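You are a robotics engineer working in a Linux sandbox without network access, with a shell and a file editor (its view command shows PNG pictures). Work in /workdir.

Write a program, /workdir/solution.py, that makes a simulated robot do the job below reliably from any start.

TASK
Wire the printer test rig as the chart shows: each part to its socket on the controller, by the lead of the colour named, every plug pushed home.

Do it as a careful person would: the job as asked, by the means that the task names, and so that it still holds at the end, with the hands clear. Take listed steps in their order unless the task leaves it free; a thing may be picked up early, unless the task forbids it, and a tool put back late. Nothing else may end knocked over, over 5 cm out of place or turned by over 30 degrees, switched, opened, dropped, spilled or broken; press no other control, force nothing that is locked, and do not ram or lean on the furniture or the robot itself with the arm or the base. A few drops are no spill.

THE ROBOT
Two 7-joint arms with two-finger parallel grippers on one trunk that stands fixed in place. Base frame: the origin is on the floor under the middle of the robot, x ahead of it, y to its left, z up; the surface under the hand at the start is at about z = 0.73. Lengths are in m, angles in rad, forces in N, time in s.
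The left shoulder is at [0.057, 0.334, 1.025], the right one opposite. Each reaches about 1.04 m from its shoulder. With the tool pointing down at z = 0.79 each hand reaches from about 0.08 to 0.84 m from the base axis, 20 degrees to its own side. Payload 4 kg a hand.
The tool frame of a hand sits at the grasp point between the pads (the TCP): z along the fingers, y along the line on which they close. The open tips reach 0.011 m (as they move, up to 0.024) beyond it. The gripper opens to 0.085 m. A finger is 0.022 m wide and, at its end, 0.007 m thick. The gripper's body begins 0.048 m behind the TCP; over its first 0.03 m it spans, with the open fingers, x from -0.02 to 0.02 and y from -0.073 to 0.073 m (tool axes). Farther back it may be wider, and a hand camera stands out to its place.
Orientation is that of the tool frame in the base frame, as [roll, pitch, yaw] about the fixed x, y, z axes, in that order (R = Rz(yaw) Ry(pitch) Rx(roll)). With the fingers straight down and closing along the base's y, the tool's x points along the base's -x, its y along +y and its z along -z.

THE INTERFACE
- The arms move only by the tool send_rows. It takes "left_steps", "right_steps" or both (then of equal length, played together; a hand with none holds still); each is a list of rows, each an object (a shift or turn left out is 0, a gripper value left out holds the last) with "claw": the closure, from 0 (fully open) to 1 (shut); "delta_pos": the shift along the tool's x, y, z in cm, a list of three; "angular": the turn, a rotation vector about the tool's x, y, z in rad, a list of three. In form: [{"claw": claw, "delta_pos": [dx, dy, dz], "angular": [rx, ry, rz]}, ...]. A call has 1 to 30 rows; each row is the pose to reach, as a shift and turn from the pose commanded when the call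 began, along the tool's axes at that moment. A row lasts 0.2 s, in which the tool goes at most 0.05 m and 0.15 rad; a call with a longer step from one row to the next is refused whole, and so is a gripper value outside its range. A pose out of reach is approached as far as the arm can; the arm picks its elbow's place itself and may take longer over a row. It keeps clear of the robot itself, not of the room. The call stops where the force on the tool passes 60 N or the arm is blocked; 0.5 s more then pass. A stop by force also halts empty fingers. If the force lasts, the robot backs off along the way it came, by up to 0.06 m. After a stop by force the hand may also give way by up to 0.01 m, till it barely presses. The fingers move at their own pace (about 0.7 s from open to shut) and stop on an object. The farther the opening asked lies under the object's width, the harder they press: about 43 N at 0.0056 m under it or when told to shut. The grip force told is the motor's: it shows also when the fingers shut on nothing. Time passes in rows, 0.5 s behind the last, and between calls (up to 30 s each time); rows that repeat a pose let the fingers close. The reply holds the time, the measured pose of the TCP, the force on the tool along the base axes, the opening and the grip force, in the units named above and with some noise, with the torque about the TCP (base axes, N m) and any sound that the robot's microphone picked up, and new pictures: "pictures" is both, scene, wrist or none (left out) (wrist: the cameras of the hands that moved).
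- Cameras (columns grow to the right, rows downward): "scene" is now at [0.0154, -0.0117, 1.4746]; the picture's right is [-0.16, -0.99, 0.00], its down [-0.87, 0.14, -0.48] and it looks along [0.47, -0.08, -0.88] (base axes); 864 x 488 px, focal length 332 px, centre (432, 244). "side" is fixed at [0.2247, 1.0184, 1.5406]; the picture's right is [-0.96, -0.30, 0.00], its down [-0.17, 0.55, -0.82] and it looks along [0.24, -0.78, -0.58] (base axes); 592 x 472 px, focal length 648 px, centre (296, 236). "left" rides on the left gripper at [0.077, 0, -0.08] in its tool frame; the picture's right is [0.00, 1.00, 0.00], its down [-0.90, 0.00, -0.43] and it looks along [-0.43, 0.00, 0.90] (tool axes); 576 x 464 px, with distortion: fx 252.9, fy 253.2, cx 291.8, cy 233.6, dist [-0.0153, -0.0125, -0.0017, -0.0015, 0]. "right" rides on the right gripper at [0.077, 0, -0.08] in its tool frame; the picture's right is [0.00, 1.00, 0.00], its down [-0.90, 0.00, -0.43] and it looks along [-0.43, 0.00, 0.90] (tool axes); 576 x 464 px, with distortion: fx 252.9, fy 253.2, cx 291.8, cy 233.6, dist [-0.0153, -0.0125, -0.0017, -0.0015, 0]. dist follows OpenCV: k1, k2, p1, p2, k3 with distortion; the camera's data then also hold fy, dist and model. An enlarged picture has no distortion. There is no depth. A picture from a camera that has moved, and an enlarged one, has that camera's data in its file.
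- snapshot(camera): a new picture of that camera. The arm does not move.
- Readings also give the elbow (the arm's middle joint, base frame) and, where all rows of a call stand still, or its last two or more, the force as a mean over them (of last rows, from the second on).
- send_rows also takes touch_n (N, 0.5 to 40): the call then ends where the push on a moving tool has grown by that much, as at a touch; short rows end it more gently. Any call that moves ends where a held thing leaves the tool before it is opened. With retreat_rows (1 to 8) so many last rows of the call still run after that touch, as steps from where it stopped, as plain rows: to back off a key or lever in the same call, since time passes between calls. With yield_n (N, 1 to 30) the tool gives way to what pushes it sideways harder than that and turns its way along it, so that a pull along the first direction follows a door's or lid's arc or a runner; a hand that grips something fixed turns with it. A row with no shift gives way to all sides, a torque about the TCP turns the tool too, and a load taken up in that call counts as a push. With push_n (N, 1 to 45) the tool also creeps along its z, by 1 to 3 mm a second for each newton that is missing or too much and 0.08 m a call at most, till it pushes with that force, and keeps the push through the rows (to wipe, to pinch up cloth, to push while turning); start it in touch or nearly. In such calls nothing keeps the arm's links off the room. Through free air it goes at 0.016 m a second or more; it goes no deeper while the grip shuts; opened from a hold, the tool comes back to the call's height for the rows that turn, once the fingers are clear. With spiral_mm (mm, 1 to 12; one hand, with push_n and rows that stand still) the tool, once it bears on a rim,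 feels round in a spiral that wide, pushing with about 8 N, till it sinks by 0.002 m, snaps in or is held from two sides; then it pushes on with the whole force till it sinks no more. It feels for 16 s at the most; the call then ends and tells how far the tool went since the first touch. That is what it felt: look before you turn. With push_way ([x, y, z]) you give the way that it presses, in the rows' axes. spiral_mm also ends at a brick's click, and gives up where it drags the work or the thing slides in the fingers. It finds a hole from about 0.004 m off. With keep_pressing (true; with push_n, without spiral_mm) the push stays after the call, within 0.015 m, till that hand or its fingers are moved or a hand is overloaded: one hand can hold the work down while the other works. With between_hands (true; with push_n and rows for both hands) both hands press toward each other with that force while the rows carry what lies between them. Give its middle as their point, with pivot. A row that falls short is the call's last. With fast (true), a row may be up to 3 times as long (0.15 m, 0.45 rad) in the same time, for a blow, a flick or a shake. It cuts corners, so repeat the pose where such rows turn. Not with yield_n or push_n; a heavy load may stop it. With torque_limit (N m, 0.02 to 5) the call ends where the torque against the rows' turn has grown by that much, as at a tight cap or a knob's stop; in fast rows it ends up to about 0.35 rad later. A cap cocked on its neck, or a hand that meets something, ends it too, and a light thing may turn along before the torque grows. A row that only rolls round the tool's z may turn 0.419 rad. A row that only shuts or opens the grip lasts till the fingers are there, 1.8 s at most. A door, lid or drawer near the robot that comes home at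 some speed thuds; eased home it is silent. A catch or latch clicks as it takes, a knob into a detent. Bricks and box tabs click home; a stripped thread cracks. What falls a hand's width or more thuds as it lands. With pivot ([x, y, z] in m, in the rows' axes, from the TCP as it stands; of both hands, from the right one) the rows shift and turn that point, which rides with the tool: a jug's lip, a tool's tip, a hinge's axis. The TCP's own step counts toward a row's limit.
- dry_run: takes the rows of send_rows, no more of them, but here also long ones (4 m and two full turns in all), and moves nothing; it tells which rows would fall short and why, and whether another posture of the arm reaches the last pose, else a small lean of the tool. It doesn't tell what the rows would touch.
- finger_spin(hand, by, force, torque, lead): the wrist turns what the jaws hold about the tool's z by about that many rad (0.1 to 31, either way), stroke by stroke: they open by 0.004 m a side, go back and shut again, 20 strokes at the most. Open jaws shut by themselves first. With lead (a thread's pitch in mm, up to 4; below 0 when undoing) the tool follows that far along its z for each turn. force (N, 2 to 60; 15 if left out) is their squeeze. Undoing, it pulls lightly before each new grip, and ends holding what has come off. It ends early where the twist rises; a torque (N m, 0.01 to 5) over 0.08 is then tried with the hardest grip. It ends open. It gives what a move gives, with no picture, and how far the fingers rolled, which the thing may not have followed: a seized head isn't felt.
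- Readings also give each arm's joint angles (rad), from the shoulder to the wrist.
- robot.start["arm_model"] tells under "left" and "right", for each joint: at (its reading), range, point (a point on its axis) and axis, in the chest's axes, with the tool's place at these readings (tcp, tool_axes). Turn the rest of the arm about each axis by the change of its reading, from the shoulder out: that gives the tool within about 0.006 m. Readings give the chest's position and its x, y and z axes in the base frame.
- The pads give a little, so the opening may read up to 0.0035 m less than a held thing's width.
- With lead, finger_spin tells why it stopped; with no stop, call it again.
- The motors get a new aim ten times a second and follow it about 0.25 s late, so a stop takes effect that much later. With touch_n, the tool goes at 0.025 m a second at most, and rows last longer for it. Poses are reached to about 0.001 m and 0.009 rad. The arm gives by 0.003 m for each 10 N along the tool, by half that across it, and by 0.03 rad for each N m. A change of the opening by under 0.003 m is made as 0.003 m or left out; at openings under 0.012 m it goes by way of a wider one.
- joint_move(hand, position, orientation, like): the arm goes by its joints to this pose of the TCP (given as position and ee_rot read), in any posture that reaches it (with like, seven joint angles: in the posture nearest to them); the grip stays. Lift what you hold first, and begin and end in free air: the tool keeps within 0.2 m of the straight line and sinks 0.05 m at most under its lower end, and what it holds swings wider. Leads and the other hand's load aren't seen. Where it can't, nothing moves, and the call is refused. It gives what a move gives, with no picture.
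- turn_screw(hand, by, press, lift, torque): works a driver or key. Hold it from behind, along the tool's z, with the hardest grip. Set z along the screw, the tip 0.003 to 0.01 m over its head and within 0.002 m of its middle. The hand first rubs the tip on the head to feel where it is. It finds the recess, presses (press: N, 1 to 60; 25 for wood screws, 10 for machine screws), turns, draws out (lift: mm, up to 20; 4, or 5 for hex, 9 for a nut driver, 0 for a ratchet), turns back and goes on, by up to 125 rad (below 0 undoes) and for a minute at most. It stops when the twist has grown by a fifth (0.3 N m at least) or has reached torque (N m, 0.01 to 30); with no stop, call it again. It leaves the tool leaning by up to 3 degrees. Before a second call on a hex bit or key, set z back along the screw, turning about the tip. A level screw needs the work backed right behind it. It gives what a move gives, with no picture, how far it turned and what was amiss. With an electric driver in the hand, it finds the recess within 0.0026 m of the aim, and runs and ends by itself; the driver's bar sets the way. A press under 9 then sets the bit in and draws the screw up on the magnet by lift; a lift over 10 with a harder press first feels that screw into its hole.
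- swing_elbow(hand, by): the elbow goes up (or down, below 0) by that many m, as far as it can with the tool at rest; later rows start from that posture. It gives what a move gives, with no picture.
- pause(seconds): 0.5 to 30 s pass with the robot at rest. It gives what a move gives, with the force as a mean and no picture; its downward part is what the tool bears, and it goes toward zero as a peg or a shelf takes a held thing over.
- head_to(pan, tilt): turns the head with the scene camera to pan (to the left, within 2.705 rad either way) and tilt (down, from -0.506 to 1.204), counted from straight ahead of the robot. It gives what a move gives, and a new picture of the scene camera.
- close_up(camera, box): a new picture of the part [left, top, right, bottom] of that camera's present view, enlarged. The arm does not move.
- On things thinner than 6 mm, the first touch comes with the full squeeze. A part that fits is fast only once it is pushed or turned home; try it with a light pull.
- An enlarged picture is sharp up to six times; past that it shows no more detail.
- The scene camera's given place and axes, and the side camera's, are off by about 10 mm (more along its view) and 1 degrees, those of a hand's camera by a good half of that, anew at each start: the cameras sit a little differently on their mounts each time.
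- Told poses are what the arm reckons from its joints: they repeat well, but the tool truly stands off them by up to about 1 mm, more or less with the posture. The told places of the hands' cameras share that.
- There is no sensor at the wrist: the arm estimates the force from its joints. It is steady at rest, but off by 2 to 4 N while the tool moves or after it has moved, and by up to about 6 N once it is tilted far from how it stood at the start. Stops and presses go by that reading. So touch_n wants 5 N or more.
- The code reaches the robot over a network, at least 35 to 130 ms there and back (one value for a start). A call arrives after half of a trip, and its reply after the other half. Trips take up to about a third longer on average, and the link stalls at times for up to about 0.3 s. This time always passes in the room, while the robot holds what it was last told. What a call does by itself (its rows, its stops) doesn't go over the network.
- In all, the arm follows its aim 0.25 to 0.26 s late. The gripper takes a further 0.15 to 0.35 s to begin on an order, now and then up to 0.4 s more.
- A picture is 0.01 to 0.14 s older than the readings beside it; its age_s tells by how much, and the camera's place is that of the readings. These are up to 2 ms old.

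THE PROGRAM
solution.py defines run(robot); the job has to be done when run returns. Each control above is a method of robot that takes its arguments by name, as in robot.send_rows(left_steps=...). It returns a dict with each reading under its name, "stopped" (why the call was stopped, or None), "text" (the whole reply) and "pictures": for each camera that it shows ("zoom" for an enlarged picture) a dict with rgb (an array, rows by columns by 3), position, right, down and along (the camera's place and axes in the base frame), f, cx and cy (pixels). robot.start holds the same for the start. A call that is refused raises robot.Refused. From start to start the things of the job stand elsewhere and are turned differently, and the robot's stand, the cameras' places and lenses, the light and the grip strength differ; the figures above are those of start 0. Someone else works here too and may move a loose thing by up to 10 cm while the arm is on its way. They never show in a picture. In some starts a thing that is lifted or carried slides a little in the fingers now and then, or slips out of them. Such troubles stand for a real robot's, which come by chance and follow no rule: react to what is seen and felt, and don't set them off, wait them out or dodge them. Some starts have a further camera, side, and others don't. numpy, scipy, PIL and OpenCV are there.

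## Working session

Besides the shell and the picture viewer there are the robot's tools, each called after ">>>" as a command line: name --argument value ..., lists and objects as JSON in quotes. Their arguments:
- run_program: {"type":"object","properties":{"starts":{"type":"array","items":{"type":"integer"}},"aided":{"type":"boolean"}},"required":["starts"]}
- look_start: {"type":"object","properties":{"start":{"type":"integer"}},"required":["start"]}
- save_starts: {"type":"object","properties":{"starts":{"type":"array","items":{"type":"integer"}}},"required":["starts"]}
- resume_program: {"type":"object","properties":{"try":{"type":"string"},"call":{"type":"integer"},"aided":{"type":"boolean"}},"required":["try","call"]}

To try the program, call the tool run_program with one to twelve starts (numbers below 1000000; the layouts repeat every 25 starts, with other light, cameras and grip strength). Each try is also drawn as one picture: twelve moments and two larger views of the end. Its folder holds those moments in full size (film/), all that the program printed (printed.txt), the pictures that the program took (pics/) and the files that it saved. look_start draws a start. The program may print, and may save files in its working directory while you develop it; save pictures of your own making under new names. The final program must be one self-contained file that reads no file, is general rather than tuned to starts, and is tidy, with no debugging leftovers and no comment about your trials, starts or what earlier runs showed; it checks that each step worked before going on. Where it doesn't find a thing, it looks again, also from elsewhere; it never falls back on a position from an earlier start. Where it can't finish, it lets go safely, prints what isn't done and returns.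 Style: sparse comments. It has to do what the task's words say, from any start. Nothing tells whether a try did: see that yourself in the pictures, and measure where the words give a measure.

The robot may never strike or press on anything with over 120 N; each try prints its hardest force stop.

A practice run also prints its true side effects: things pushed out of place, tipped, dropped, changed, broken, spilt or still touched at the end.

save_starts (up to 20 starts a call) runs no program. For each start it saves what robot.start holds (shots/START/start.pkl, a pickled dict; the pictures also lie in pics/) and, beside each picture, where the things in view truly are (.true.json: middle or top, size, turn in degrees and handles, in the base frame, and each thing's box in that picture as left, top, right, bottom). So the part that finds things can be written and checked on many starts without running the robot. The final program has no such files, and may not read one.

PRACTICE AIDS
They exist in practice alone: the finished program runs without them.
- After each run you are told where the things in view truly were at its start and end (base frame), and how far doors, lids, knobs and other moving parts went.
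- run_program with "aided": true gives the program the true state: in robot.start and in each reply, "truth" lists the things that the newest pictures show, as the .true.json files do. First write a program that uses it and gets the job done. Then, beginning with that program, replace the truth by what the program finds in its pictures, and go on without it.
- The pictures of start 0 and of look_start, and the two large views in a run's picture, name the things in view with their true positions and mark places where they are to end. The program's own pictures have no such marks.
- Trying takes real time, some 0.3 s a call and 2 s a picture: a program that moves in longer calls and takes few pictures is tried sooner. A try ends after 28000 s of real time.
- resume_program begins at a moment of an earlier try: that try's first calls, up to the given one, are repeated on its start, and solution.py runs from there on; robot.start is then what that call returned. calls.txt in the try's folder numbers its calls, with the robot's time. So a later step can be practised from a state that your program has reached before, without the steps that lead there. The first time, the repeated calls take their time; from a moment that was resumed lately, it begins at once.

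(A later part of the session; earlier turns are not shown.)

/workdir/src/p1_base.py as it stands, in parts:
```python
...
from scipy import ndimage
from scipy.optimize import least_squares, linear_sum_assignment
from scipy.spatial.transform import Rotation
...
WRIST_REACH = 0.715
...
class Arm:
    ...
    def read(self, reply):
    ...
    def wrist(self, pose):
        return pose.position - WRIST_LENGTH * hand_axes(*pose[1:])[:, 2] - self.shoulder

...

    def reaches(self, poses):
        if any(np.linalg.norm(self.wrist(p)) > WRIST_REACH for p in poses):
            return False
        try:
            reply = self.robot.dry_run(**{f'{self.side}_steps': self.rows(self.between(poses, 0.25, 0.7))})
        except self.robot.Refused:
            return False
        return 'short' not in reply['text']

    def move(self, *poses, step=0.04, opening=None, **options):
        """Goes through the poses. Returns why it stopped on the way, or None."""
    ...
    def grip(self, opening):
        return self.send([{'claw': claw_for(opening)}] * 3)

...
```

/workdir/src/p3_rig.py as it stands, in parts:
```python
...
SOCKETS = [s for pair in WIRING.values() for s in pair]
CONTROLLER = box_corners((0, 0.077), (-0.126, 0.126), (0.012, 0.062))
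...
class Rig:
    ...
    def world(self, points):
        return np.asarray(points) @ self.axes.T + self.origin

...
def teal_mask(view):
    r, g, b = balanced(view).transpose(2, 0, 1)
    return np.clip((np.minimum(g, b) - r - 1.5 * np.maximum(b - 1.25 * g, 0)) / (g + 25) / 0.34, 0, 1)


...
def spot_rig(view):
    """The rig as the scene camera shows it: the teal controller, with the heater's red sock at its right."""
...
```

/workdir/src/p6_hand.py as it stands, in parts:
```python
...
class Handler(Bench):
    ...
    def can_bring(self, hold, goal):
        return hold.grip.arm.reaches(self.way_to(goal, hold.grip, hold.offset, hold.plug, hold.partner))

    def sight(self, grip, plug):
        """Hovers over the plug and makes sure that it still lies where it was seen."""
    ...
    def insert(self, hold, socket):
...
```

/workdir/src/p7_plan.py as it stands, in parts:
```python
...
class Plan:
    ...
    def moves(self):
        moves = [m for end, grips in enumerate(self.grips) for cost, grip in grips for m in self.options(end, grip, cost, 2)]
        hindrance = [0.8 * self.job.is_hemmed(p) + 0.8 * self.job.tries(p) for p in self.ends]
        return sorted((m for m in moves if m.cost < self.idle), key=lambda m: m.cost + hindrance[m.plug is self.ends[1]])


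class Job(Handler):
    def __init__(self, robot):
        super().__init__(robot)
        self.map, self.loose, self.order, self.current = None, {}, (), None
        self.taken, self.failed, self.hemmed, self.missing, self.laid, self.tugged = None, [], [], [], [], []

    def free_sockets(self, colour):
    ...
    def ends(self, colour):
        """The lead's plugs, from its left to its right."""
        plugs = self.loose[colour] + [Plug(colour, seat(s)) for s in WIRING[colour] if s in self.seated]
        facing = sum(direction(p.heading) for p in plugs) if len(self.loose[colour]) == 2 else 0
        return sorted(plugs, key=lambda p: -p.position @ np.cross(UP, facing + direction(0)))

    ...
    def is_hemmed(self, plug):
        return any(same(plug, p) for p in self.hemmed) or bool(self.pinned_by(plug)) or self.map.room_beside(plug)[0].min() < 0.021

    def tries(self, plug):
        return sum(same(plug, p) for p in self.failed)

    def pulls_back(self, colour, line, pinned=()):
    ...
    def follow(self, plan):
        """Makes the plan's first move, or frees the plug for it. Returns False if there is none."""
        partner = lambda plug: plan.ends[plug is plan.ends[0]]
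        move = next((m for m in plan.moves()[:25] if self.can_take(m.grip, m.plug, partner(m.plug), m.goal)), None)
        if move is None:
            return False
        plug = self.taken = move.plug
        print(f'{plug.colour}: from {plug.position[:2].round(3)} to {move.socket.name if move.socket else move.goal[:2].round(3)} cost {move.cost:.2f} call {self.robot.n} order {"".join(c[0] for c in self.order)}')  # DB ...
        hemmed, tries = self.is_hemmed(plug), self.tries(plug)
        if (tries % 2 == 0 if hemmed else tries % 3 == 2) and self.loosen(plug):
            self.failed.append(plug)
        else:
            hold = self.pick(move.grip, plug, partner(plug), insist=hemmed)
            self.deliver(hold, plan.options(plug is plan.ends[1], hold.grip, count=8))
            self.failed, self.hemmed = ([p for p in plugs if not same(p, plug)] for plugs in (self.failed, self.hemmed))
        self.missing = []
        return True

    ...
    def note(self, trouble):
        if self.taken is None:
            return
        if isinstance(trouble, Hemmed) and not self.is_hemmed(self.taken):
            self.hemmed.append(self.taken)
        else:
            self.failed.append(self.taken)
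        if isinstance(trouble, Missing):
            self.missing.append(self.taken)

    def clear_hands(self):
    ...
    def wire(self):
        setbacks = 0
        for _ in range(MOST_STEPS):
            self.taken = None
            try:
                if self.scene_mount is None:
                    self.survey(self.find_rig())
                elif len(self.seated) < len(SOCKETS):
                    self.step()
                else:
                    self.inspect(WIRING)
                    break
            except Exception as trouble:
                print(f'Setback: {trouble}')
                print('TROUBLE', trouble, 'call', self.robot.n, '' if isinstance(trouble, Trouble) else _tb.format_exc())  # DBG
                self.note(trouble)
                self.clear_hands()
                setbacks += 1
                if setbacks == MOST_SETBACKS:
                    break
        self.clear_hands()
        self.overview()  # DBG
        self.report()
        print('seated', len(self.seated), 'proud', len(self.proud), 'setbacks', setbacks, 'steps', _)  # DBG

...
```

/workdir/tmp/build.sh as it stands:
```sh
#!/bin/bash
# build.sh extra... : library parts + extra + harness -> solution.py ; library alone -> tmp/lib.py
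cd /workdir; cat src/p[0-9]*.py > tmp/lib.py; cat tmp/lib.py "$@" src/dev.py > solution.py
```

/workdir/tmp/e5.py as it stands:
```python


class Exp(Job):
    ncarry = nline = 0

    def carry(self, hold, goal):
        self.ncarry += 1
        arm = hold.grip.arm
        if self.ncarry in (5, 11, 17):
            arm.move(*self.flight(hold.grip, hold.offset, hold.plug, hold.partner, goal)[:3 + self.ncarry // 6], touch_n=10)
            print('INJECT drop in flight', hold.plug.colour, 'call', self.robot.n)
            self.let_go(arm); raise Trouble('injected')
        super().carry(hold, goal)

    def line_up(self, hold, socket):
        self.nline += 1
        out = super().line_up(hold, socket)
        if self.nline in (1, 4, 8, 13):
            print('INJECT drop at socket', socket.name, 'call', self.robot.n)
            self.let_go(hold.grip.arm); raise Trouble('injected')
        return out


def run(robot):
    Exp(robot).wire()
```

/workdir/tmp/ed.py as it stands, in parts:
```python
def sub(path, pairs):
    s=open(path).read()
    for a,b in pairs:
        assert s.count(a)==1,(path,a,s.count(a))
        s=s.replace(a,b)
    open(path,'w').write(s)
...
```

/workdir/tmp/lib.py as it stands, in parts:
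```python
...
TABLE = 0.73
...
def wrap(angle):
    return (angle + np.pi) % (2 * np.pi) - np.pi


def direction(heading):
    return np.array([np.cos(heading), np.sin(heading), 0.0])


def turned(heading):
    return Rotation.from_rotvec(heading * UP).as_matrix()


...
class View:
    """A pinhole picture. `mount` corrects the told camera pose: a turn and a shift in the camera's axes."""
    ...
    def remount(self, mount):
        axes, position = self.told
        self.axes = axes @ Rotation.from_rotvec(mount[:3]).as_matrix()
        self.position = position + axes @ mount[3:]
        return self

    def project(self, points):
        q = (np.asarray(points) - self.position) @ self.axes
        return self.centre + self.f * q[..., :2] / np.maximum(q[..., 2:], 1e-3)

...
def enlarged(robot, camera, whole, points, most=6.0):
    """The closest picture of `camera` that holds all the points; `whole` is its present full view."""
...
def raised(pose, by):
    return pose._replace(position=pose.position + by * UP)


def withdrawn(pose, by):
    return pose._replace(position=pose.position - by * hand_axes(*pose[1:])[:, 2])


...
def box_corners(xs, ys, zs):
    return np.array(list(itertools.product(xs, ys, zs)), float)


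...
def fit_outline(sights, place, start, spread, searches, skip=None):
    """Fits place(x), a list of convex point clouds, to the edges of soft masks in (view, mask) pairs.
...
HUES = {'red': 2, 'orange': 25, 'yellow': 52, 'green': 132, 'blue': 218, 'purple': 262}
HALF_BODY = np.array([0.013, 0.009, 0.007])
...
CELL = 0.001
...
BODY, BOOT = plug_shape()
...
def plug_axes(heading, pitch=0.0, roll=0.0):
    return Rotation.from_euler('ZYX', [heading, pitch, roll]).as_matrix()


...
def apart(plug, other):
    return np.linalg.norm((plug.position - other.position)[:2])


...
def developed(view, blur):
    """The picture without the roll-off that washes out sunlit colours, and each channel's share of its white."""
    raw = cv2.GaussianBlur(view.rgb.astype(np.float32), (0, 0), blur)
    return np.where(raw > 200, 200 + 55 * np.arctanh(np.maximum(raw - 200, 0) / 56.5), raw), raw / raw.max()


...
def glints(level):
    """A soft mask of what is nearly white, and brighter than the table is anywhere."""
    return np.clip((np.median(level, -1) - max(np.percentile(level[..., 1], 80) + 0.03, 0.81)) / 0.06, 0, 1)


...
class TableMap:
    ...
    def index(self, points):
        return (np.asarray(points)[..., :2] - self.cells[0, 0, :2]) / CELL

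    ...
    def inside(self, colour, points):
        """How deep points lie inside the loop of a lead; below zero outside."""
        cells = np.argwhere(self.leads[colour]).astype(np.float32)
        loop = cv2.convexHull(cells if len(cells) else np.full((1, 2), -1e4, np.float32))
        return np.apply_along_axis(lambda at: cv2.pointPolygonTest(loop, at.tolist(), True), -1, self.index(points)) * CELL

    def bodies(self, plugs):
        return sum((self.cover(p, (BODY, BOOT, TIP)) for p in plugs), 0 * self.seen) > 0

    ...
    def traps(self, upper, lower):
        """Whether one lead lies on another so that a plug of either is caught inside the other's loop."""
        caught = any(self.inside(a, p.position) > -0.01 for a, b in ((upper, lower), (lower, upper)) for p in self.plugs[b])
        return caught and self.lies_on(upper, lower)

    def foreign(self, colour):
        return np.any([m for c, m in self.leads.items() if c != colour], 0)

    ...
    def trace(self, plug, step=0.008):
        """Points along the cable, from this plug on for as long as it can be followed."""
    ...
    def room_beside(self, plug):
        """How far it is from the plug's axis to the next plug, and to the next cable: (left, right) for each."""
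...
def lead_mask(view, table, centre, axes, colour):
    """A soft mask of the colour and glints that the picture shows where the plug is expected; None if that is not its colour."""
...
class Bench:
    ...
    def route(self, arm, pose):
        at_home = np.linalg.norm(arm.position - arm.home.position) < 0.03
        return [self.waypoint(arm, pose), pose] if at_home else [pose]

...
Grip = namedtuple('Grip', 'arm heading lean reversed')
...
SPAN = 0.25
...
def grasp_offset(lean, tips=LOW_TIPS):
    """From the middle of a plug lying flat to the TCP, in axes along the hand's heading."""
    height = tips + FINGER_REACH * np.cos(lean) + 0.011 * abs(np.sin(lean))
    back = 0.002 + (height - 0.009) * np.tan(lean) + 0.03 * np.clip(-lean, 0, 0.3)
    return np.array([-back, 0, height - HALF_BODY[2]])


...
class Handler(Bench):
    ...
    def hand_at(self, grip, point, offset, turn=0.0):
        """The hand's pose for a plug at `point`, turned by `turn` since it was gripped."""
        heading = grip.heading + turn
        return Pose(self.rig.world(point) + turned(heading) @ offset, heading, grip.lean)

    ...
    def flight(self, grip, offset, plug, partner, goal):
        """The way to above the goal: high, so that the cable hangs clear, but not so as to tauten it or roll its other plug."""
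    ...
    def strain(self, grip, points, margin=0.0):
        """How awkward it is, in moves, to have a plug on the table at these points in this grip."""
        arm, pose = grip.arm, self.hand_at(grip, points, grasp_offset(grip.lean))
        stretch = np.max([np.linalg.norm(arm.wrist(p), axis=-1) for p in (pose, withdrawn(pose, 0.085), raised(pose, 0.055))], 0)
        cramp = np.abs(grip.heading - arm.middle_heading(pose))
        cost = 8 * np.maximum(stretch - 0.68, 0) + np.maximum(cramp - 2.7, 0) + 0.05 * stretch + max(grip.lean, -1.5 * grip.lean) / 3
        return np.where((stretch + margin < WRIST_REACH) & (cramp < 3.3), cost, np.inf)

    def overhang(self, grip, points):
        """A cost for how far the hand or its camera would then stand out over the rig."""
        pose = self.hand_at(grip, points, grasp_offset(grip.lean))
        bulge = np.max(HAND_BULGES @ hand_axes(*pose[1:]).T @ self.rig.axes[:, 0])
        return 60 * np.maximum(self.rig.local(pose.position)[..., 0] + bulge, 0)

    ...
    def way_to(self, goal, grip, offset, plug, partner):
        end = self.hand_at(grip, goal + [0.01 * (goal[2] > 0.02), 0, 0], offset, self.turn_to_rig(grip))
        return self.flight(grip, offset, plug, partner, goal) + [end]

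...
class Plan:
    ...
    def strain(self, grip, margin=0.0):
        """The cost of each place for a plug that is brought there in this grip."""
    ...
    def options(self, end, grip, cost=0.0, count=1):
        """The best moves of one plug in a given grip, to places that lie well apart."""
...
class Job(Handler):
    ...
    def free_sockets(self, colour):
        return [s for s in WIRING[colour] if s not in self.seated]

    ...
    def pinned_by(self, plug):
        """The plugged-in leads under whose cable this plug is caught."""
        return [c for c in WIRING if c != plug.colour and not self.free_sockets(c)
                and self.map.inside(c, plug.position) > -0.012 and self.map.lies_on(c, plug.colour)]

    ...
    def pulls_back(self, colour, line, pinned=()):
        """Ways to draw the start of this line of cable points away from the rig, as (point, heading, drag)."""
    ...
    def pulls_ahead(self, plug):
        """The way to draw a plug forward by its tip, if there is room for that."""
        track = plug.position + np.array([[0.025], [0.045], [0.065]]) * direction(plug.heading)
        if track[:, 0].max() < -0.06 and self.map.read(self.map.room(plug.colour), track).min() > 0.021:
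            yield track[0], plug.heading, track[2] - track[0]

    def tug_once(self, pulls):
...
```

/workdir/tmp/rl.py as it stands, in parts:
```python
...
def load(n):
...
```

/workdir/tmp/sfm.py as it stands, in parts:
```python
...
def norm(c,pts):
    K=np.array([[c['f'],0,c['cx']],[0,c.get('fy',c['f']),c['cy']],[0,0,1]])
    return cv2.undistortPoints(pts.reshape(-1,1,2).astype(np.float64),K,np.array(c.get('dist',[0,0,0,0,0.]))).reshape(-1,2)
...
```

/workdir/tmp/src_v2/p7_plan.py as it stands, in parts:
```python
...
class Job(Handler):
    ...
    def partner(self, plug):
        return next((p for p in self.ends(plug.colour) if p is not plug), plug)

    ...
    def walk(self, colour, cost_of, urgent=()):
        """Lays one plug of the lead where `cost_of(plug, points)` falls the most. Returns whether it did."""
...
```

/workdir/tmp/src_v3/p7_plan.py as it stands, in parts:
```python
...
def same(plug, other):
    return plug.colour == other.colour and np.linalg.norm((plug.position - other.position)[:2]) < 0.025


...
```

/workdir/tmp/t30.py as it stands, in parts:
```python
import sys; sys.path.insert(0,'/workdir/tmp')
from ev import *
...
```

```bash
cd /workdir; cat > tmp/x.py <<'EOF'
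import sys; sys.path.insert(0,'/workdir/tmp')
from ed import *
sub('src/p1_base.py',[('from scipy.optimize import least_squares, linear_sum_assignment','from scipy.optimize import least_squares'),
('''    def reaches(self, poses):
        if any(np.linalg.norm(self.wrist(p)) > WRIST_REACH for p in poses):''','''    def reaches(self, poses, slack=0.0):
        if any(np.linalg.norm(self.wrist(p)) > WRIST_REACH + slack for p in poses):''')])
sub('src/p6_hand.py',[('''hold.offset, hold.plug, hold.partner))

    def sight''','''hold.offset, hold.plug, hold.partner), slack=0.005)

    def sight''')])
sub('src/p7_plan.py',[('''        return sorted((m for m in moves if m.cost < self.idle), key=lambda m: m.cost + hindrance[m.plug is self.ends[1]])
''','''        rank = lambda m: m.cost + hindrance[m.plug is self.ends[1]] + 0.3 * self.job.tries(m.plug, m.grip)
        return sorted((m for m in moves if m.cost < self.idle), key=rank)
'''),
('''    def tries(self, plug):
        return sum(same(plug, p) for p in self.failed)
''','''    def tries(self, plug, grip=None):
        """How many moves of this plug have failed, in this grip or in any."""
        alike = lambda other: grip is None or (other.arm is grip.arm and other.lean == grip.lean)
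        return sum(same(plug, move.plug) and alike(move.grip) for move in self.failed)
'''),
('''        plug = self.taken = move.plug
''','''        self.attempt, plug = move, move.plug
'''),
('''            self.failed.append(plug)
''','''            self.failed.append(move)
'''),
('''            self.failed, self.hemmed = ([p for p in plugs if not same(p, plug)] for plugs in (self.failed, self.hemmed))
''','''            self.failed = [m for m in self.failed if not same(m.plug, plug)]
            self.hemmed = [p for p in self.hemmed if not same(p, plug)]
'''),
('''        self.taken, self.failed, self.hemmed, self.missing, self.laid, self.tugged = None, [], [], [], [], []
''','''        self.attempt, self.failed = None, []
        self.hemmed, self.missing, self.laid, self.tugged = [], [], [], []
'''),
('''        if self.taken is None:
            return
        if isinstance(trouble, Hemmed) and not self.is_hemmed(self.taken):
            self.hemmed.append(self.taken)
        else:
            self.failed.append(self.taken)
        if isinstance(trouble, Missing):
            self.missing.append(self.taken)
''','''        if self.attempt is None:
            return
        plug = self.attempt.plug
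        if isinstance(trouble, Hemmed) and not self.is_hemmed(plug):
            self.hemmed.append(plug)
        else:
            self.failed.append(self.attempt)
        if isinstance(trouble, Missing):
            self.missing.append(plug)
'''),
('''            self.taken = None
''','''            self.attempt = None
'''),
])
EOF
python3 tmp/x.py; grep -n "taken" src/*.py | cut -c1-120
cat > tmp/final.sh <<'EOF'
#!/bin/bash
cd /workdir; cat src/p[0-9]*.py | grep -v '# DBG' > "${1:-solution.py}"
EOF
chmod +x tmp/final.sh; tmp/final.sh tmp/fin.py; python3 -m pyflakes tmp/fin.py 2>&1 | head; python3 - <<'EOF'
import ast,re,collections
src=open('/workdir/tmp/fin.py').read(); t=ast.parse(src)
print(len(src.split('\n')),'lines', collections.Counter(min(len(l)//10*10,150) for l in src.split('\n') if len(l)>=120))
names=collections.Counter(re.findall(r'[A-Za-z_]\w*',src))
for n in ast.walk(t):
    if isinstance(n,(ast.FunctionDef,ast.ClassDef)) and names[n.name]<2: print('unused def',n.name)
    if isinstance(n,ast.Name) and isinstance(n.ctx,ast.Store) and names[n.id]<2: print('unused name',n.id)
    if isinstance(n,ast.Attribute) and isinstance(n.ctx,ast.Store) and names[n.attr]<2: print('unused attr',n.attr)
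for f in ast.walk(t):
    if isinstance(f,ast.FunctionDef):
        st={n.id for n in ast.walk(f) if isinstance(n,ast.Name) and isinstance(n.ctx,ast.Store)}|{a.arg for a in f.args.args}
        ld={n.id for n in ast.walk(f) if isinstance(n,ast.Name) and isinstance(n.ctx,ast.Load)}
        u=st-ld-{'_'}
        if u: print(f.name,'unused',u)
for i,l in enumerate(src.split('\n'),1):
    if len(l)>130: print(i,len(l),l.strip()[:60])
EOF
```

```text
src/p3_rig.py:41:    """The picture with the colour cast of its commonest near-grey, the table, taken out."""
python3.13: No module named pyflakes
1625 lines Counter({120: 48, 130: 17, 140: 3, 150: 2})
unused def run
99 132 misfit = lambda mount: np.r_[(view.remount(mount).project(po
286 131 cross = offsets[:-1] + (offsets[1] - offsets[0]) * profile[:
661 142 shown = (self.eye + (self.cells - self.eye) * (HALF_BODY[2] 
832 132 spotted = spot_rig(View(enlarged(self.robot, 'scene', self.s
888 132 tiles = [View(enlarged(self.robot, 'scene', self.scene, self
967 133 cost = 8 * np.maximum(stretch - 0.68, 0) + np.maximum(cramp 
992 135 return grip.arm.reaches([*self.route(grip.arm, withdrawn(tak
1071 141 squared = plug._replace(heading=wrap(arm.heading - self.rig.
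1135 150 place = lambda x: [p @ plug_axes(arm.heading + x[4], x[3], h
1136 143 x, share = fit_outline([(view, mask)], place, np.zeros(5), [
1229 138 tilted = upright._replace(position=self.rig.world(middle) + 
1230 153 if not arm.reaches(self.flight(hold.grip, hold.offset, hold.
1296 131 roots = self.places - 0.021 * np.array([direction(p.heading)
1325 139 return np.where(self.seated[:, None], np.where(self.seated, 
1397 131 return any(same(plug, p) for p in self.hemmed) or bool(self.
1411 131 if point[0] < -0.06 and self.map.read(room, point) > 0.022 a
1434 135 return any(self.tug_once(self.pulls_back(p.colour, self.map.
```

```bash
cd /workdir; cat > tmp/long.py <<'EOF'
import glob
for f in sorted(glob.glob('src/p*.py')):
    for i,l in enumerate(open(f),1):
        if len(l.rstrip())>120 and '# DBG' not in l: print(f'{f[4:6]}:{i}|{l.rstrip()}')
EOF
python3 tmp/long.py | sed -e 's/|  */|/'; cp -r src tmp/src_before_tidy; cp tmp/fin.py tmp/fin_before.py
```

```text
p1:99|misfit = lambda mount: np.r_[(view.remount(mount).project(points) - pixels).ravel() / 0.7, mount / np.repeat([0.025, 0.012], 3)]
p2:53|profile = cv2.remap(mask, line[..., 0], line[..., 1], cv2.INTER_LINEAR, borderMode=cv2.BORDER_REPLICATE) - 0.5
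p2:55|cross = offsets[:-1] + (offsets[1] - offsets[0]) * profile[:, :-1] / np.maximum(profile[:, :-1] - profile[:, 1:], 1e-6)
p3:58|x, share = fit_outline([(view, teal_mask(view))], place, [*rig.origin[:2], rig.heading, TABLE], spread, searches, skip=(0, 1))
p3:91|y, z = np.meshgrid(*(np.arange(-round(h / cell), round(h / cell) + 1) * cell for h in (0.0095, 0.0075)), indexing='ij')
p4:27|box_corners((0, 0.045), (y - 0.021, y + 0.021), (0.012, 0.062)) for y in (-0.315, -0.245, -0.175, 0.175, 0.245, 0.315)]
p4:64|"""Chroma from channels relative to the table's. Sunlight clips red and then green, which must not pass for a hue."""
p4:104|for layer, source in zip((self.image, self.level), developed(view, max(0.5, CELL * view.f / self.eye[2] / 3))):
p4:122|"""A soft mask for each colour. In sunlight orange can look yellow, and yellow white: there the cells around decide."""
p4:128|bleached = clipped & (self.level[..., 1] < 0.97) & (relative[..., 2] > 0.65 * relative[..., 1]) & (relative[..., 1] < 1.2)
p4:132|white = (glints(self.level) > 0.5) & (relative[..., 1] > 1.12) & (votes > 0.002) & (warm | (strength < 0.5)) & self.seen
p4:133|return {c: np.where(white, n == yellow, strength * (nearest == n)).astype(np.float32) for n, c in enumerate(HUES)}
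p4:185|return np.apply_along_axis(lambda at: cv2.pointPolygonTest(loop, at.tolist(), True), -1, self.index(points)) * CELL
p4:199|caught = any(self.inside(a, p.position) > -0.01 for a, b in ((upper, lower), (lower, upper)) for p in self.plugs[b])
p4:208|shown = (self.eye + (self.cells - self.eye) * (HALF_BODY[2] - self.eye[2]) / (z - self.eye[2]) for z in np.arange(0.007, 0.03, 0.005))
p4:222|(x0, x1), (y0, y1) = (np.clip((np.array(bounds) - self.cells[0, 0, n]) / CELL, 0, self.seen.shape[n]).astype(int)
p4:235|heading += max(np.linspace(-0.7, 0.7, 15), key=lambda bend: self.read(likely, ahead(bend)).mean() - 0.2 * bend ** 2)
p4:242|solid = self.bodies(p for plugs in self.plugs.values() for p in plugs if apart(p, plug) > 0.012 and not same(p, plug))
p4:246|return [np.array([np.min(side * across[cells & beside & (side * across > -0.002)], initial=0.06) for side in (1, -1)])
p4:251|"""A soft mask of the colour and glints that the picture shows where the plug is expected; None if that is not its colour."""
p4:258|if np.sum(own[inside]) < least and not (colour == 'yellow' and np.sum(glint[inside]) >= least and np.sum(own[around]) > 20):
p4:268|masks = [lead_mask(v, table, rig.world(plug.position), plug_axes(rig.heading + plug.heading), plug.colour) for v in views]
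p4:273|"""Fits a plug's place and attitude, as far as `spread` frees them; its score becomes the share of its outline found."""
p4:286|flats = [at_height(plug, z)._replace(pitch=0.0, roll=roll) for z, roll in ((HALF_BODY[2], 0), (HALF_BODY[1], np.pi / 2))]
p4:308|fits.append(fit_outline([(view, mask)], place, [0, 0], [0.01, 0.003], [0.009, 0.007, 0.005, 0.004, 0.003, 0.002]))
p5:69|spotted = spot_rig(View(enlarged(self.robot, 'scene', self.scene, ahead + box_corners((-0.3, 0.35), (-0.6, 0.6), [0]))))
p5:111|"""Corrects the scene camera's pose by where it spotted the rig, then by the plugs that wide hand views show as well."""
p5:112|points, pixels = list(self.rig.world(CONTROLLER[1::2])), list(self.scene.project(spotted.world(CONTROLLER[1::2])))
p5:127|tiles = [View(enlarged(self.robot, 'scene', self.scene, self.rig.world(box_corners((-0.36, 0), ys, [0]))), self.scene_mount)
p6:28|return np.linalg.norm((points - partner.position + 0.021 * (direction(partner.heading) - direction(0)))[..., :2], axis=-1)
p6:52|"""The way to above the goal: high, so that the cable hangs clear, but not so as to tauten it or roll its other plug."""
p6:62|poses.append(next((p for p in choices if np.linalg.norm(grip.arm.wrist(p)) < WRIST_REACH - 0.01), choices[-1]))
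p6:68|stretch = np.max([np.linalg.norm(arm.wrist(p), axis=-1) for p in (pose, withdrawn(pose, 0.085), raised(pose, 0.055))], 0)
p6:70|cost = 8 * np.maximum(stretch - 0.68, 0) + np.maximum(cramp - 2.7, 0) + 0.05 * stretch + max(grip.lean, -1.5 * grip.lean) / 3
p6:85|found.append((self.strain(grip, plug.position) + self.overhang(grip, plug.position) + min(abs(twist), 0.6), grip))
p6:95|return grip.arm.reaches([*self.route(grip.arm, withdrawn(take, 0.085)), take, *self.way_to(goal, grip, offset, plug, partner)])
p6:125|for shift in sorted((0.06 * arm.axes[:, 1], -0.06 * arm.axes[:, 1]), key=lambda shift: shift @ self.rig.axes[:, 0]):
p6:158|width = np.ptp(BODY @ plug_axes(self.rig.heading + plug.heading - grip.heading, *plug[3:5])[1]) + 0.002 * abs(twist)
p6:174|"""Measures the plug between the shut fingers. The hold's lean and offset are those with which the plug is level."""
p6:176|squared = plug._replace(heading=wrap(arm.heading - self.rig.heading + np.pi * grip.reversed), roll=np.pi / 2 * (arm.opening < 0.016))
p6:216|way = [p._replace(position=np.r_[p.position[:2], min(p.position[2], arm.position[2] + 0.06)]) for p in way[::-1]]
p6:243|place = lambda x: [p @ plug_axes(arm.heading + x[4], x[3], hold.plug.roll).T + middle + turned(arm.heading) @ x[:3] for p in (BODY, BOOT)]
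p6:244|x, share = fit_outline([(view, mask)], place, np.zeros(5), [0.004, 0.002, 0.0002, 0.01, 0.03], [0.006, 0.004, 0.003, 0.002, 0.002])
p6:251|"""Pushes the held plug's tip, `gap` before its hole, in by short steps; eases side loads and rocks it if it sticks.
p6:264|stuck = load > 40 or (load > 24 and grown < 1.5 and gone < 0.0015) or (load > 16 and depth < length - 0.0065)
p6:301|arm.move(arm.pose._replace(position=arm.position - direction(self.rig.heading) * (max(depth, 0) + 0.004)), step=0.005)
p6:322|takes = [self.hand_at(Grip(arm, arm.heading, v, False), middle, grasp_offset(v), wrap(self.rig.heading - arm.heading))
p6:335|"""Stands a plug that is held on its side on one edge, past its balance, and lets it fall flat. False if out of reach."""
p6:339|tilted = upright._replace(position=self.rig.world(middle) + tilt.apply(upright.position - self.rig.world(middle)), roll=0.8 * way)
p6:340|if not arm.reaches(self.flight(hold.grip, hold.offset, hold.plug, hold.partner, spot) + [raised(tilted, 0.04), tilted, withdrawn(tilted, 0.04)]):
p7:37|roots = self.places - 0.021 * np.array([direction(p.heading) for p in self.ends] + [direction(0)] * (len(self.places) - 2))
p7:64|first_in = np.where((length < SPAN + 0.04) & (aside > 0.02), 0.3 * springy + 5 * np.maximum(length - SPAN, 0), np.inf)
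p7:66|return np.where(self.seated[:, None], np.where(self.seated, last_in, first_in), np.where(self.seated, beside_seated, beside_loose))
p7:87|takes[-1][:2] = [min([1.5] + [cost for cost, g in grips if (g.arm, g.lean, g.reversed) == (arm, pose.lean, False)])
p7:105|moves = [m for end, grips in enumerate(self.grips) for cost, grip in grips for m in self.options(end, grip, cost, 2)]
p7:129|plugs = [p for p in self.map.plugs[colour] if not any(same(p, m) for m in self.missing)][:len(self.free_sockets(colour))]
p7:130|return [p._replace(heading=self.sighted.heading) if self.sighted and same(p, self.sighted) else p for p in plugs]
p7:138|return any(same(plug, p) for p in self.hemmed) or bool(self.pinned_by(plug)) or self.map.room_beside(plug)[0].min() < 0.021
p7:152|if point[0] < -0.06 and self.map.read(room, point) > 0.022 and all(self.map.inside(c, point) < -0.015 for c in pinned):
p7:173|"""Drags a plug clear of what hems it in, or else the plug beside it. Returns False if there is no place to pinch."""
p7:175|return any(self.tug_once(self.pulls_back(p.colour, self.map.trace(p), self.pinned_by(p))) or self.tug_once(self.pulls_ahead(p))
p7:185|for cells, back, ahead, side, price in ((cables, 24, 28, 24, 2), (cables, 60, 36, 34, 0.15), (bows, 28, 28, 24, 8),
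p7:186|(bows, 50, 38, 36, 0.5), (plugs, 40, 36, 32, 4), (plugs, 90, 45, 46, 0.2)):
p7:249|beneath = [self.map.cells[self.map.leads[c]][:, 1] for c in self.loose if c != colour and self.map.traps(colour, c)]
p7:256|cost += (1.2 if n else 6) * (depth > 0.05) + 0.3 * (depth > 0) + 2 * (self.map.inside(other, places) > -0.005)
p7:270|upper = [c for c in self.order[1:] if any(c != lower and self.map.traps(c, lower) for lower in [colour] + covered)]
```

```bash
cd /workdir; cat > tmp/x.py <<'EOF'
import glob,collections
R = r'''
@p1:99
prior = np.repeat([0.025, 0.012], 3)
misfit = lambda mount: np.r_[(view.remount(mount).project(points) - pixels).ravel() / 0.7, mount / prior]
@p2:53
profile = cv2.remap(mask, line, None, cv2.INTER_LINEAR, borderMode=cv2.BORDER_REPLICATE) - 0.5
@p2:55
drop = np.maximum(profile[:, :-1] - profile[:, 1:], 1e-6)
cross = offsets[:-1] + (offsets[1] - offsets[0]) * profile[:, :-1] / drop
@p3:58
start = [*rig.origin[:2], rig.heading, TABLE]
x, share = fit_outline([(view, teal_mask(view))], place, start, spread, searches, skip=(0, 1))
@p3:91
ticks = [np.arange(-round(half / cell), round(half / cell) + 1) * cell for half in (0.0095, 0.0075)]
y, z = np.meshgrid(*ticks, indexing='ij')
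@p4:27
box_corners((0, 0.045), (s.y - 0.021, s.y + 0.021), (0.012, 0.062)) for s in SOCKETS if abs(s.y) > 0.126]
@p4:64
"""Chroma from channels relative to the table's. Sunlight clips red, then green, which must not pass for a hue."""
@p4:104
blur = max(0.5, CELL * view.f / self.eye[2] / 3)
for layer, source in zip((self.image, self.level), developed(view, blur)):
@p4:122
"""A soft mask for each colour. Where sunlight turns orange yellow, or yellow white, the cells around decide."""
@p4:128
_, green, blue = relative.transpose(2, 0, 1)
bleached = clipped & (self.level[..., 1] < 0.97) & (blue > 0.65 * green) & (green < 1.2)
@p4:132
white = (glints(self.level) > 0.5) & (green > 1.12) & (votes > 0.002) & (warm | (strength < 0.5)) & self.seen
@p4:133
return {c: np.where(white, n == yellow, strength * (nearest == n)).astype(np.float32)
        for n, c in enumerate(HUES)}
@p4:185
depth = lambda at: cv2.pointPolygonTest(loop, at.tolist(), True)
return np.apply_along_axis(depth, -1, self.index(points)) * CELL
@p4:199
caught = any(self.inside(a, p.position) > -0.01
             for a, b in ((upper, lower), (lower, upper)) for p in self.plugs[b])
@p4:208
shown = (self.eye + (self.cells - self.eye) * (HALF_BODY[2] - self.eye[2]) / (z - self.eye[2])
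         for z in np.arange(0.007, 0.03, 0.005))
@p4:222
cell = lambda n, bounds: np.clip((np.array(bounds) - self.cells[0, 0, n]) / CELL, 0, self.seen.shape[n])
(x0, x1), (y0, y1) = cell(0, xs).astype(int), cell(1, ys).astype(int)
@p4:223
@p4:235
heading += max(np.linspace(-0.7, 0.7, 15), key=lambda b: self.read(likely, ahead(b)).mean() - 0.2 * b ** 2)
@p4:242
solid = self.bodies(p for p in itertools.chain(*self.plugs.values())
                    if apart(p, plug) > 0.012 and not same(p, plug))
@p4:246
room = lambda cells, side: np.min(side * across[cells & beside & (side * across > -0.002)], initial=0.06)
return [np.array([room(cells, 1), room(cells, -1)]) for cells in (solid, self.foreign(plug.colour) | own)]
@p4:247
@p4:251
"""A soft mask of the colour and glints shown where the plug is expected; None if that is not its colour."""
@p4:258
bleached = colour == 'yellow' and np.sum(glint[inside]) >= least and np.sum(own[around]) > 20
if np.sum(own[inside]) < least and not bleached:
@p4:268
centre, axes = rig.world(plug.position), plug_axes(rig.heading + plug.heading)
masks = [lead_mask(view, table, centre, axes, plug.colour) for view in views]
@p4:273
"""Fits a plug's pose, as far as `spread` frees it; its score becomes the share of its outline that is found."""
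@p4:286
flats = [at_height(plug, z)._replace(pitch=0.0, roll=roll)
         for z, roll in ((HALF_BODY[2], 0), (HALF_BODY[1], np.pi / 2))]
@p4:308
searches = [0.009, 0.007, 0.005, 0.004, 0.003, 0.002]
fits.append(fit_outline([(view, mask)], place, [0, 0], [0.01, 0.003], searches))
@p5:69
area = ahead + box_corners((-0.3, 0.35), (-0.6, 0.6), [0])
spotted = spot_rig(View(enlarged(self.robot, 'scene', self.scene, area)))
@p5:111
"""Corrects the scene camera's pose by where it spotted the rig, then by plugs that the hands saw too."""
@p5:112
points = list(self.rig.world(CONTROLLER[1::2]))
pixels = list(self.scene.project(spotted.world(CONTROLLER[1::2])))
@p5:127
halves = [self.rig.world(box_corners((-0.36, 0), ys, [0])) for ys in ((-0.56, 0.01), (-0.01, 0.56))]
tiles = [View(enlarged(self.robot, 'scene', self.scene, half), self.scene_mount) for half in halves]
@p5:128
@p6:28
between = points - partner.position + 0.021 * (direction(partner.heading) - direction(0))
return np.linalg.norm(between[..., :2], axis=-1)
@p6:52
"""The way to above the goal: high, so that the cable hangs clear, but not so high as to tauten it."""
@p6:62
in_reach = (p for p in choices if np.linalg.norm(grip.arm.wrist(p)) < WRIST_REACH - 0.01)
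poses.append(next(in_reach, choices[-1]))
@p6:68
poses = pose, withdrawn(pose, 0.085), raised(pose, 0.055)
stretch = np.max([np.linalg.norm(arm.wrist(p), axis=-1) for p in poses], 0)
@p6:70
cost = 8 * np.maximum(stretch - 0.68, 0) + np.maximum(cramp - 2.7, 0) + 0.05 * stretch
cost += max(grip.lean, -1.5 * grip.lean) / 3
@p6:85
cost = self.strain(grip, plug.position) + self.overhang(grip, plug.position) + min(abs(twist), 0.6)
found.append((cost, grip))
@p6:95
there = self.route(grip.arm, withdrawn(take, 0.085))
return grip.arm.reaches([*there, take, *self.way_to(goal, grip, offset, plug, partner)])
@p6:125
for shift in sorted((0.06 * arm.axes[:, 1], -0.06 * arm.axes[:, 1]), key=lambda s: s @ self.rig.axes[:, 0]):
@p6:158
across = plug_axes(self.rig.heading + plug.heading - grip.heading, plug.pitch, plug.roll)[1]
width = np.ptp(BODY @ across) + 0.002 * abs(twist)
@p6:174
"""Measures the plug between the shut fingers. The hold's lean and offset are those that make it level."""
@p6:176
squared = plug._replace(heading=wrap(arm.heading - self.rig.heading + np.pi * grip.reversed),
                        roll=np.pi / 2 * (arm.opening < 0.016))
@p6:216
ceiling = arm.position[2] + 0.06
way = [p._replace(position=np.r_[p.position[:2], min(p.position[2], ceiling)]) for p in way[::-1]]
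@p6:243
def place(x):
    axes = plug_axes(arm.heading + x[4], x[3], hold.plug.roll)
    return [part @ axes.T + middle + turned(arm.heading) @ x[:3] for part in (BODY, BOOT)]

@p6:244
x, share = fit_outline([(view, mask)], place, np.zeros(5), [0.004, 0.002, 0.0002, 0.01, 0.03],
                       [0.006, 0.004, 0.003, 0.002, 0.002])
@p6:251
"""Pushes the plug's tip, `gap` before its hole, in by short steps; eases side loads and rocks it if it sticks.
@p6:264
stalled = grown < 1.5 and gone < 0.0015
stuck = load > 40 or (load > 24 and stalled) or (load > 16 and depth < length - 0.0065)
@p6:301
back = arm.position - direction(self.rig.heading) * (max(depth, 0) + 0.004)
arm.move(arm.pose._replace(position=back), step=0.005)
@p6:322
turn = wrap(self.rig.heading - arm.heading)
takes = [self.hand_at(Grip(arm, arm.heading, v, False), middle, grasp_offset(v), turn)
@p6:335
"""Tips a plug that is held on its side past its balance, and lets it fall flat. False if out of reach."""
@p6:339
centre = self.rig.world(middle)
tilted = upright._replace(position=centre + tilt.apply(upright.position - centre), roll=0.8 * way)
@p6:340
there = self.flight(hold.grip, hold.offset, hold.plug, hold.partner, spot)
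if not arm.reaches([*there, raised(tilted, 0.04), tilted, withdrawn(tilted, 0.04)]):
@p7:37
facing = [direction(p.heading) for p in self.ends] + [direction(0)] * (len(self.places) - 2)
roots = self.places - 0.021 * np.array(facing)
@p7:64
first_in = np.where((length < SPAN + 0.04) & (aside > 0.02), 0.3 * springy, np.inf)
first_in += 5 * np.maximum(length - SPAN, 0)
@p7:66
into_socket = np.where(self.seated, last_in, first_in)
return np.where(self.seated[:, None], into_socket, np.where(self.seated, beside_seated, beside_loose))
@p7:87
alike = lambda other: (other.arm, other.lean, other.reversed) == (arm, pose.lean, False)
takes[-1][:2] = [min([1.5] + [cost for cost, g in grips if alike(g)]) for grips in self.grips]
@p7:88
@p7:105
moves = [move for end, grips in enumerate(self.grips)
         for cost, grip in grips for move in self.options(end, grip, cost, 2)]
@p7:129
plugs = [p for p in self.map.plugs[colour] if not any(same(p, m) for m in self.missing)]
@p7:130
return [p._replace(heading=self.sighted.heading) if self.sighted and same(p, self.sighted) else p
        for p in plugs[:len(self.free_sockets(colour))]]
@p7:138
crowded = self.map.room_beside(plug)[0].min() < 0.021
return crowded or any(same(plug, p) for p in self.hemmed) or bool(self.pinned_by(plug))
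@p7:152
outside = all(self.map.inside(c, point) < -0.015 for c in pinned)
if outside and point[0] < -0.06 and self.map.read(room, point) > 0.022:
@p7:173
"""Drags a plug clear of what hems it in, or else the plug beside it. False if there is no place to pinch."""
@p7:175
return any(self.tug_once(self.pulls_back(p.colour, self.map.trace(p), self.pinned_by(p)))
           or self.tug_once(self.pulls_ahead(p)) for p in [plug] + beside)
@p7:176
@p7:185
zones = ((cables, 24, 28, 24, 2), (cables, 60, 36, 34, 0.15), (bows, 28, 28, 24, 8),
         (bows, 50, 38, 36, 0.5), (plugs, 40, 36, 32, 4), (plugs, 90, 45, 46, 0.2))
for cells, back, ahead, side, price in zones:
@p7:186
@p7:249
beneath = [self.map.cells[self.map.leads[c]][:, 1]
           for c in self.loose if c != colour and self.map.traps(colour, c)]
@p7:256
looped = self.map.inside(other, places) > -0.005
cost += (1.2 if n else 6) * (depth > 0.05) + 0.3 * (depth > 0) + 2 * looped
@p7:270
upper = [c for c in self.order[1:] if any(c != low and self.map.traps(c, low) for low in [colour] + covered)]
'''
E=collections.defaultdict(dict)
for b in R.split('\n@')[1:]:
    head,*body=b.split('\n'); f,n=head.split(':')
    if b is R.split('\n@')[-1] or head=='p7:270': body=[x for x in body if x]
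    E[f][int(n)]=body
for f,ed in E.items():
    p=glob.glob(f'src/{f}_*.py')[0]; L=open(p).read().split('\n'); out=[]
    for i,l in enumerate(L,1):
        if i in ed:
            ind=l[:len(l)-len(l.lstrip())]
            if not ed[i]: print('drop',f,i,l.strip()[:100])
            out+=[ind+x if x else '' for x in ed[i]]
        else: out.append(l)
    open(p,'w').write('\n'.join(out))
EOF
python3 tmp/x.py; python3 tmp/long.py; tmp/final.sh tmp/fin.py; python3 -c "import ast;ast.parse(open('tmp/fin.py').read())"; grep -n "class Replay" -A22 tmp/rl.py
```

```text
drop p4 223 for n, bounds in enumerate((xs, ys)))
drop p4 247 for cells in (solid, self.foreign(plug.colour) | own)]
drop p5 128 for ys in ((-0.56, 0.01), (-0.01, 0.56))]
drop p7 88 for grips in self.grips]
drop p7 176 for p in [plug] + beside)
drop p7 186 (bows, 50, 38, 36, 0.5), (plugs, 40, 36, 32, 4), (plugs, 90, 45, 46, 0.2)):
36:class Replay:
37-    class Refused(Exception): pass
38-    def __init__(s,n): s.L=load(n); s.start=s.L[0][2]; s.n=0
39-    def __getattr__(s,name):
40-        def call(**kw):
41-            s.n+=1
42-            if s.n>=len(s.L) or s.L[s.n][0]!=name: raise Done(f'{s.n} {name}')
43-            e=s.L[s.n][2]
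44-            if isinstance(e,str): raise s.Refused(e)
45-            return e
46-        return call
47-if __name__=='__main__':
48-    import sys
49-    L=load(sys.argv[1]); P={i:p for i,c,p in pics(L)}
50-    if len(sys.argv)==2: print([(i,c) for i,c,p in pics(L)])
51-    else:
52-        idx=[]
53-        for a in sys.argv[4:]:
54-            if '-' in a: lo,hi=map(int,a.split('-')); idx+=[i for i in P if lo<=i<=hi]
55-            else: idx.append(int(a))
56-        sheet([P[i]['rgb'] for i in idx],ncol=int(sys.argv[2]),w=int(sys.argv[3]),names=idx)
```

```bash
cd /workdir/tmp; cat > eq.py <<'EOF'
import sys,pickle,time; sys.path.insert(0,'/workdir/tmp')
from rl import *
class Stop(BaseException): pass
def flat(x):
    if isinstance(x,dict): return [v for k in sorted(x) for v in flat(x[k])]
    if isinstance(x,(list,tuple,np.ndarray)): return [v for y in x for v in flat(y)]
    return [float(x)] if not isinstance(x,str) else []
class R:
    class Refused(Exception): pass
    def __init__(s,L): s.L=L; s.start=L[0][2]; s.n=0; s.worst=0
    def __getattr__(s,name):
        def call(**kw):
            s.n+=1
            if s.n>=len(s.L) or s.L[s.n][0]!=name: raise Stop(f'diverged at {s.n}/{len(s.L)} {name}')
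            a,b=flat(kw),flat(s.L[s.n][1])
            if len(a)!=len(b) or (a and np.abs(np.subtract(a,b)).max()>1e-3): raise Stop(f'other request at {s.n}/{len(s.L)} {name}')
            e=s.L[s.n][2]
            if isinstance(e,str): raise s.Refused(e)
            return e
        return call
src,extra,run=sys.argv[1:4]
g={'print':lambda *a,**k:None}; exec(open(src).read()+(open(extra).read() if extra!='-' else ''),g)
r=R(load(run)); t=time.time()
try: g['run'](r); print(src,run,'end',r.n,len(r.L))
except Stop as e: print(src,run,e,round(time.time()-t))
EOF
(timeout 550 python3 eq.py fin.py e5.py 22_25 &  timeout 550 python3 eq.py fin.py e5.py 22_59; wait)
```

```text
fin.py 22_59 other request at 396/927 dry_run 40
fin.py 22_25 other request at 598/835 dry_run 56
```

```bash
cd /workdir/tmp; sed -e 's/ + 0.3 \* self.job.tries(m.plug, m.grip)//' -e 's/slack=0.005/slack=0.0/' fin.py > fin0.py; (for r in 22_25 22_52; do timeout 280 python3 eq.py fin0.py e5.py $r; done &  for r in 22_59 22_83; do timeout 280 python3 eq.py fin0.py e5.py $r; done; wait)
```

```text
fin0.py 22_25 end 832 835
fin0.py 22_59 end 924 927
fin0.py 22_52 end 1028 1031
fin0.py 22_83 end 991 994
```

```bash
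cd /workdir; bash tmp/build.sh; tail -n 42 solution.py | head -6
```

```text
def run(robot):
    Job(robot).wire()

# ---- development harness
```

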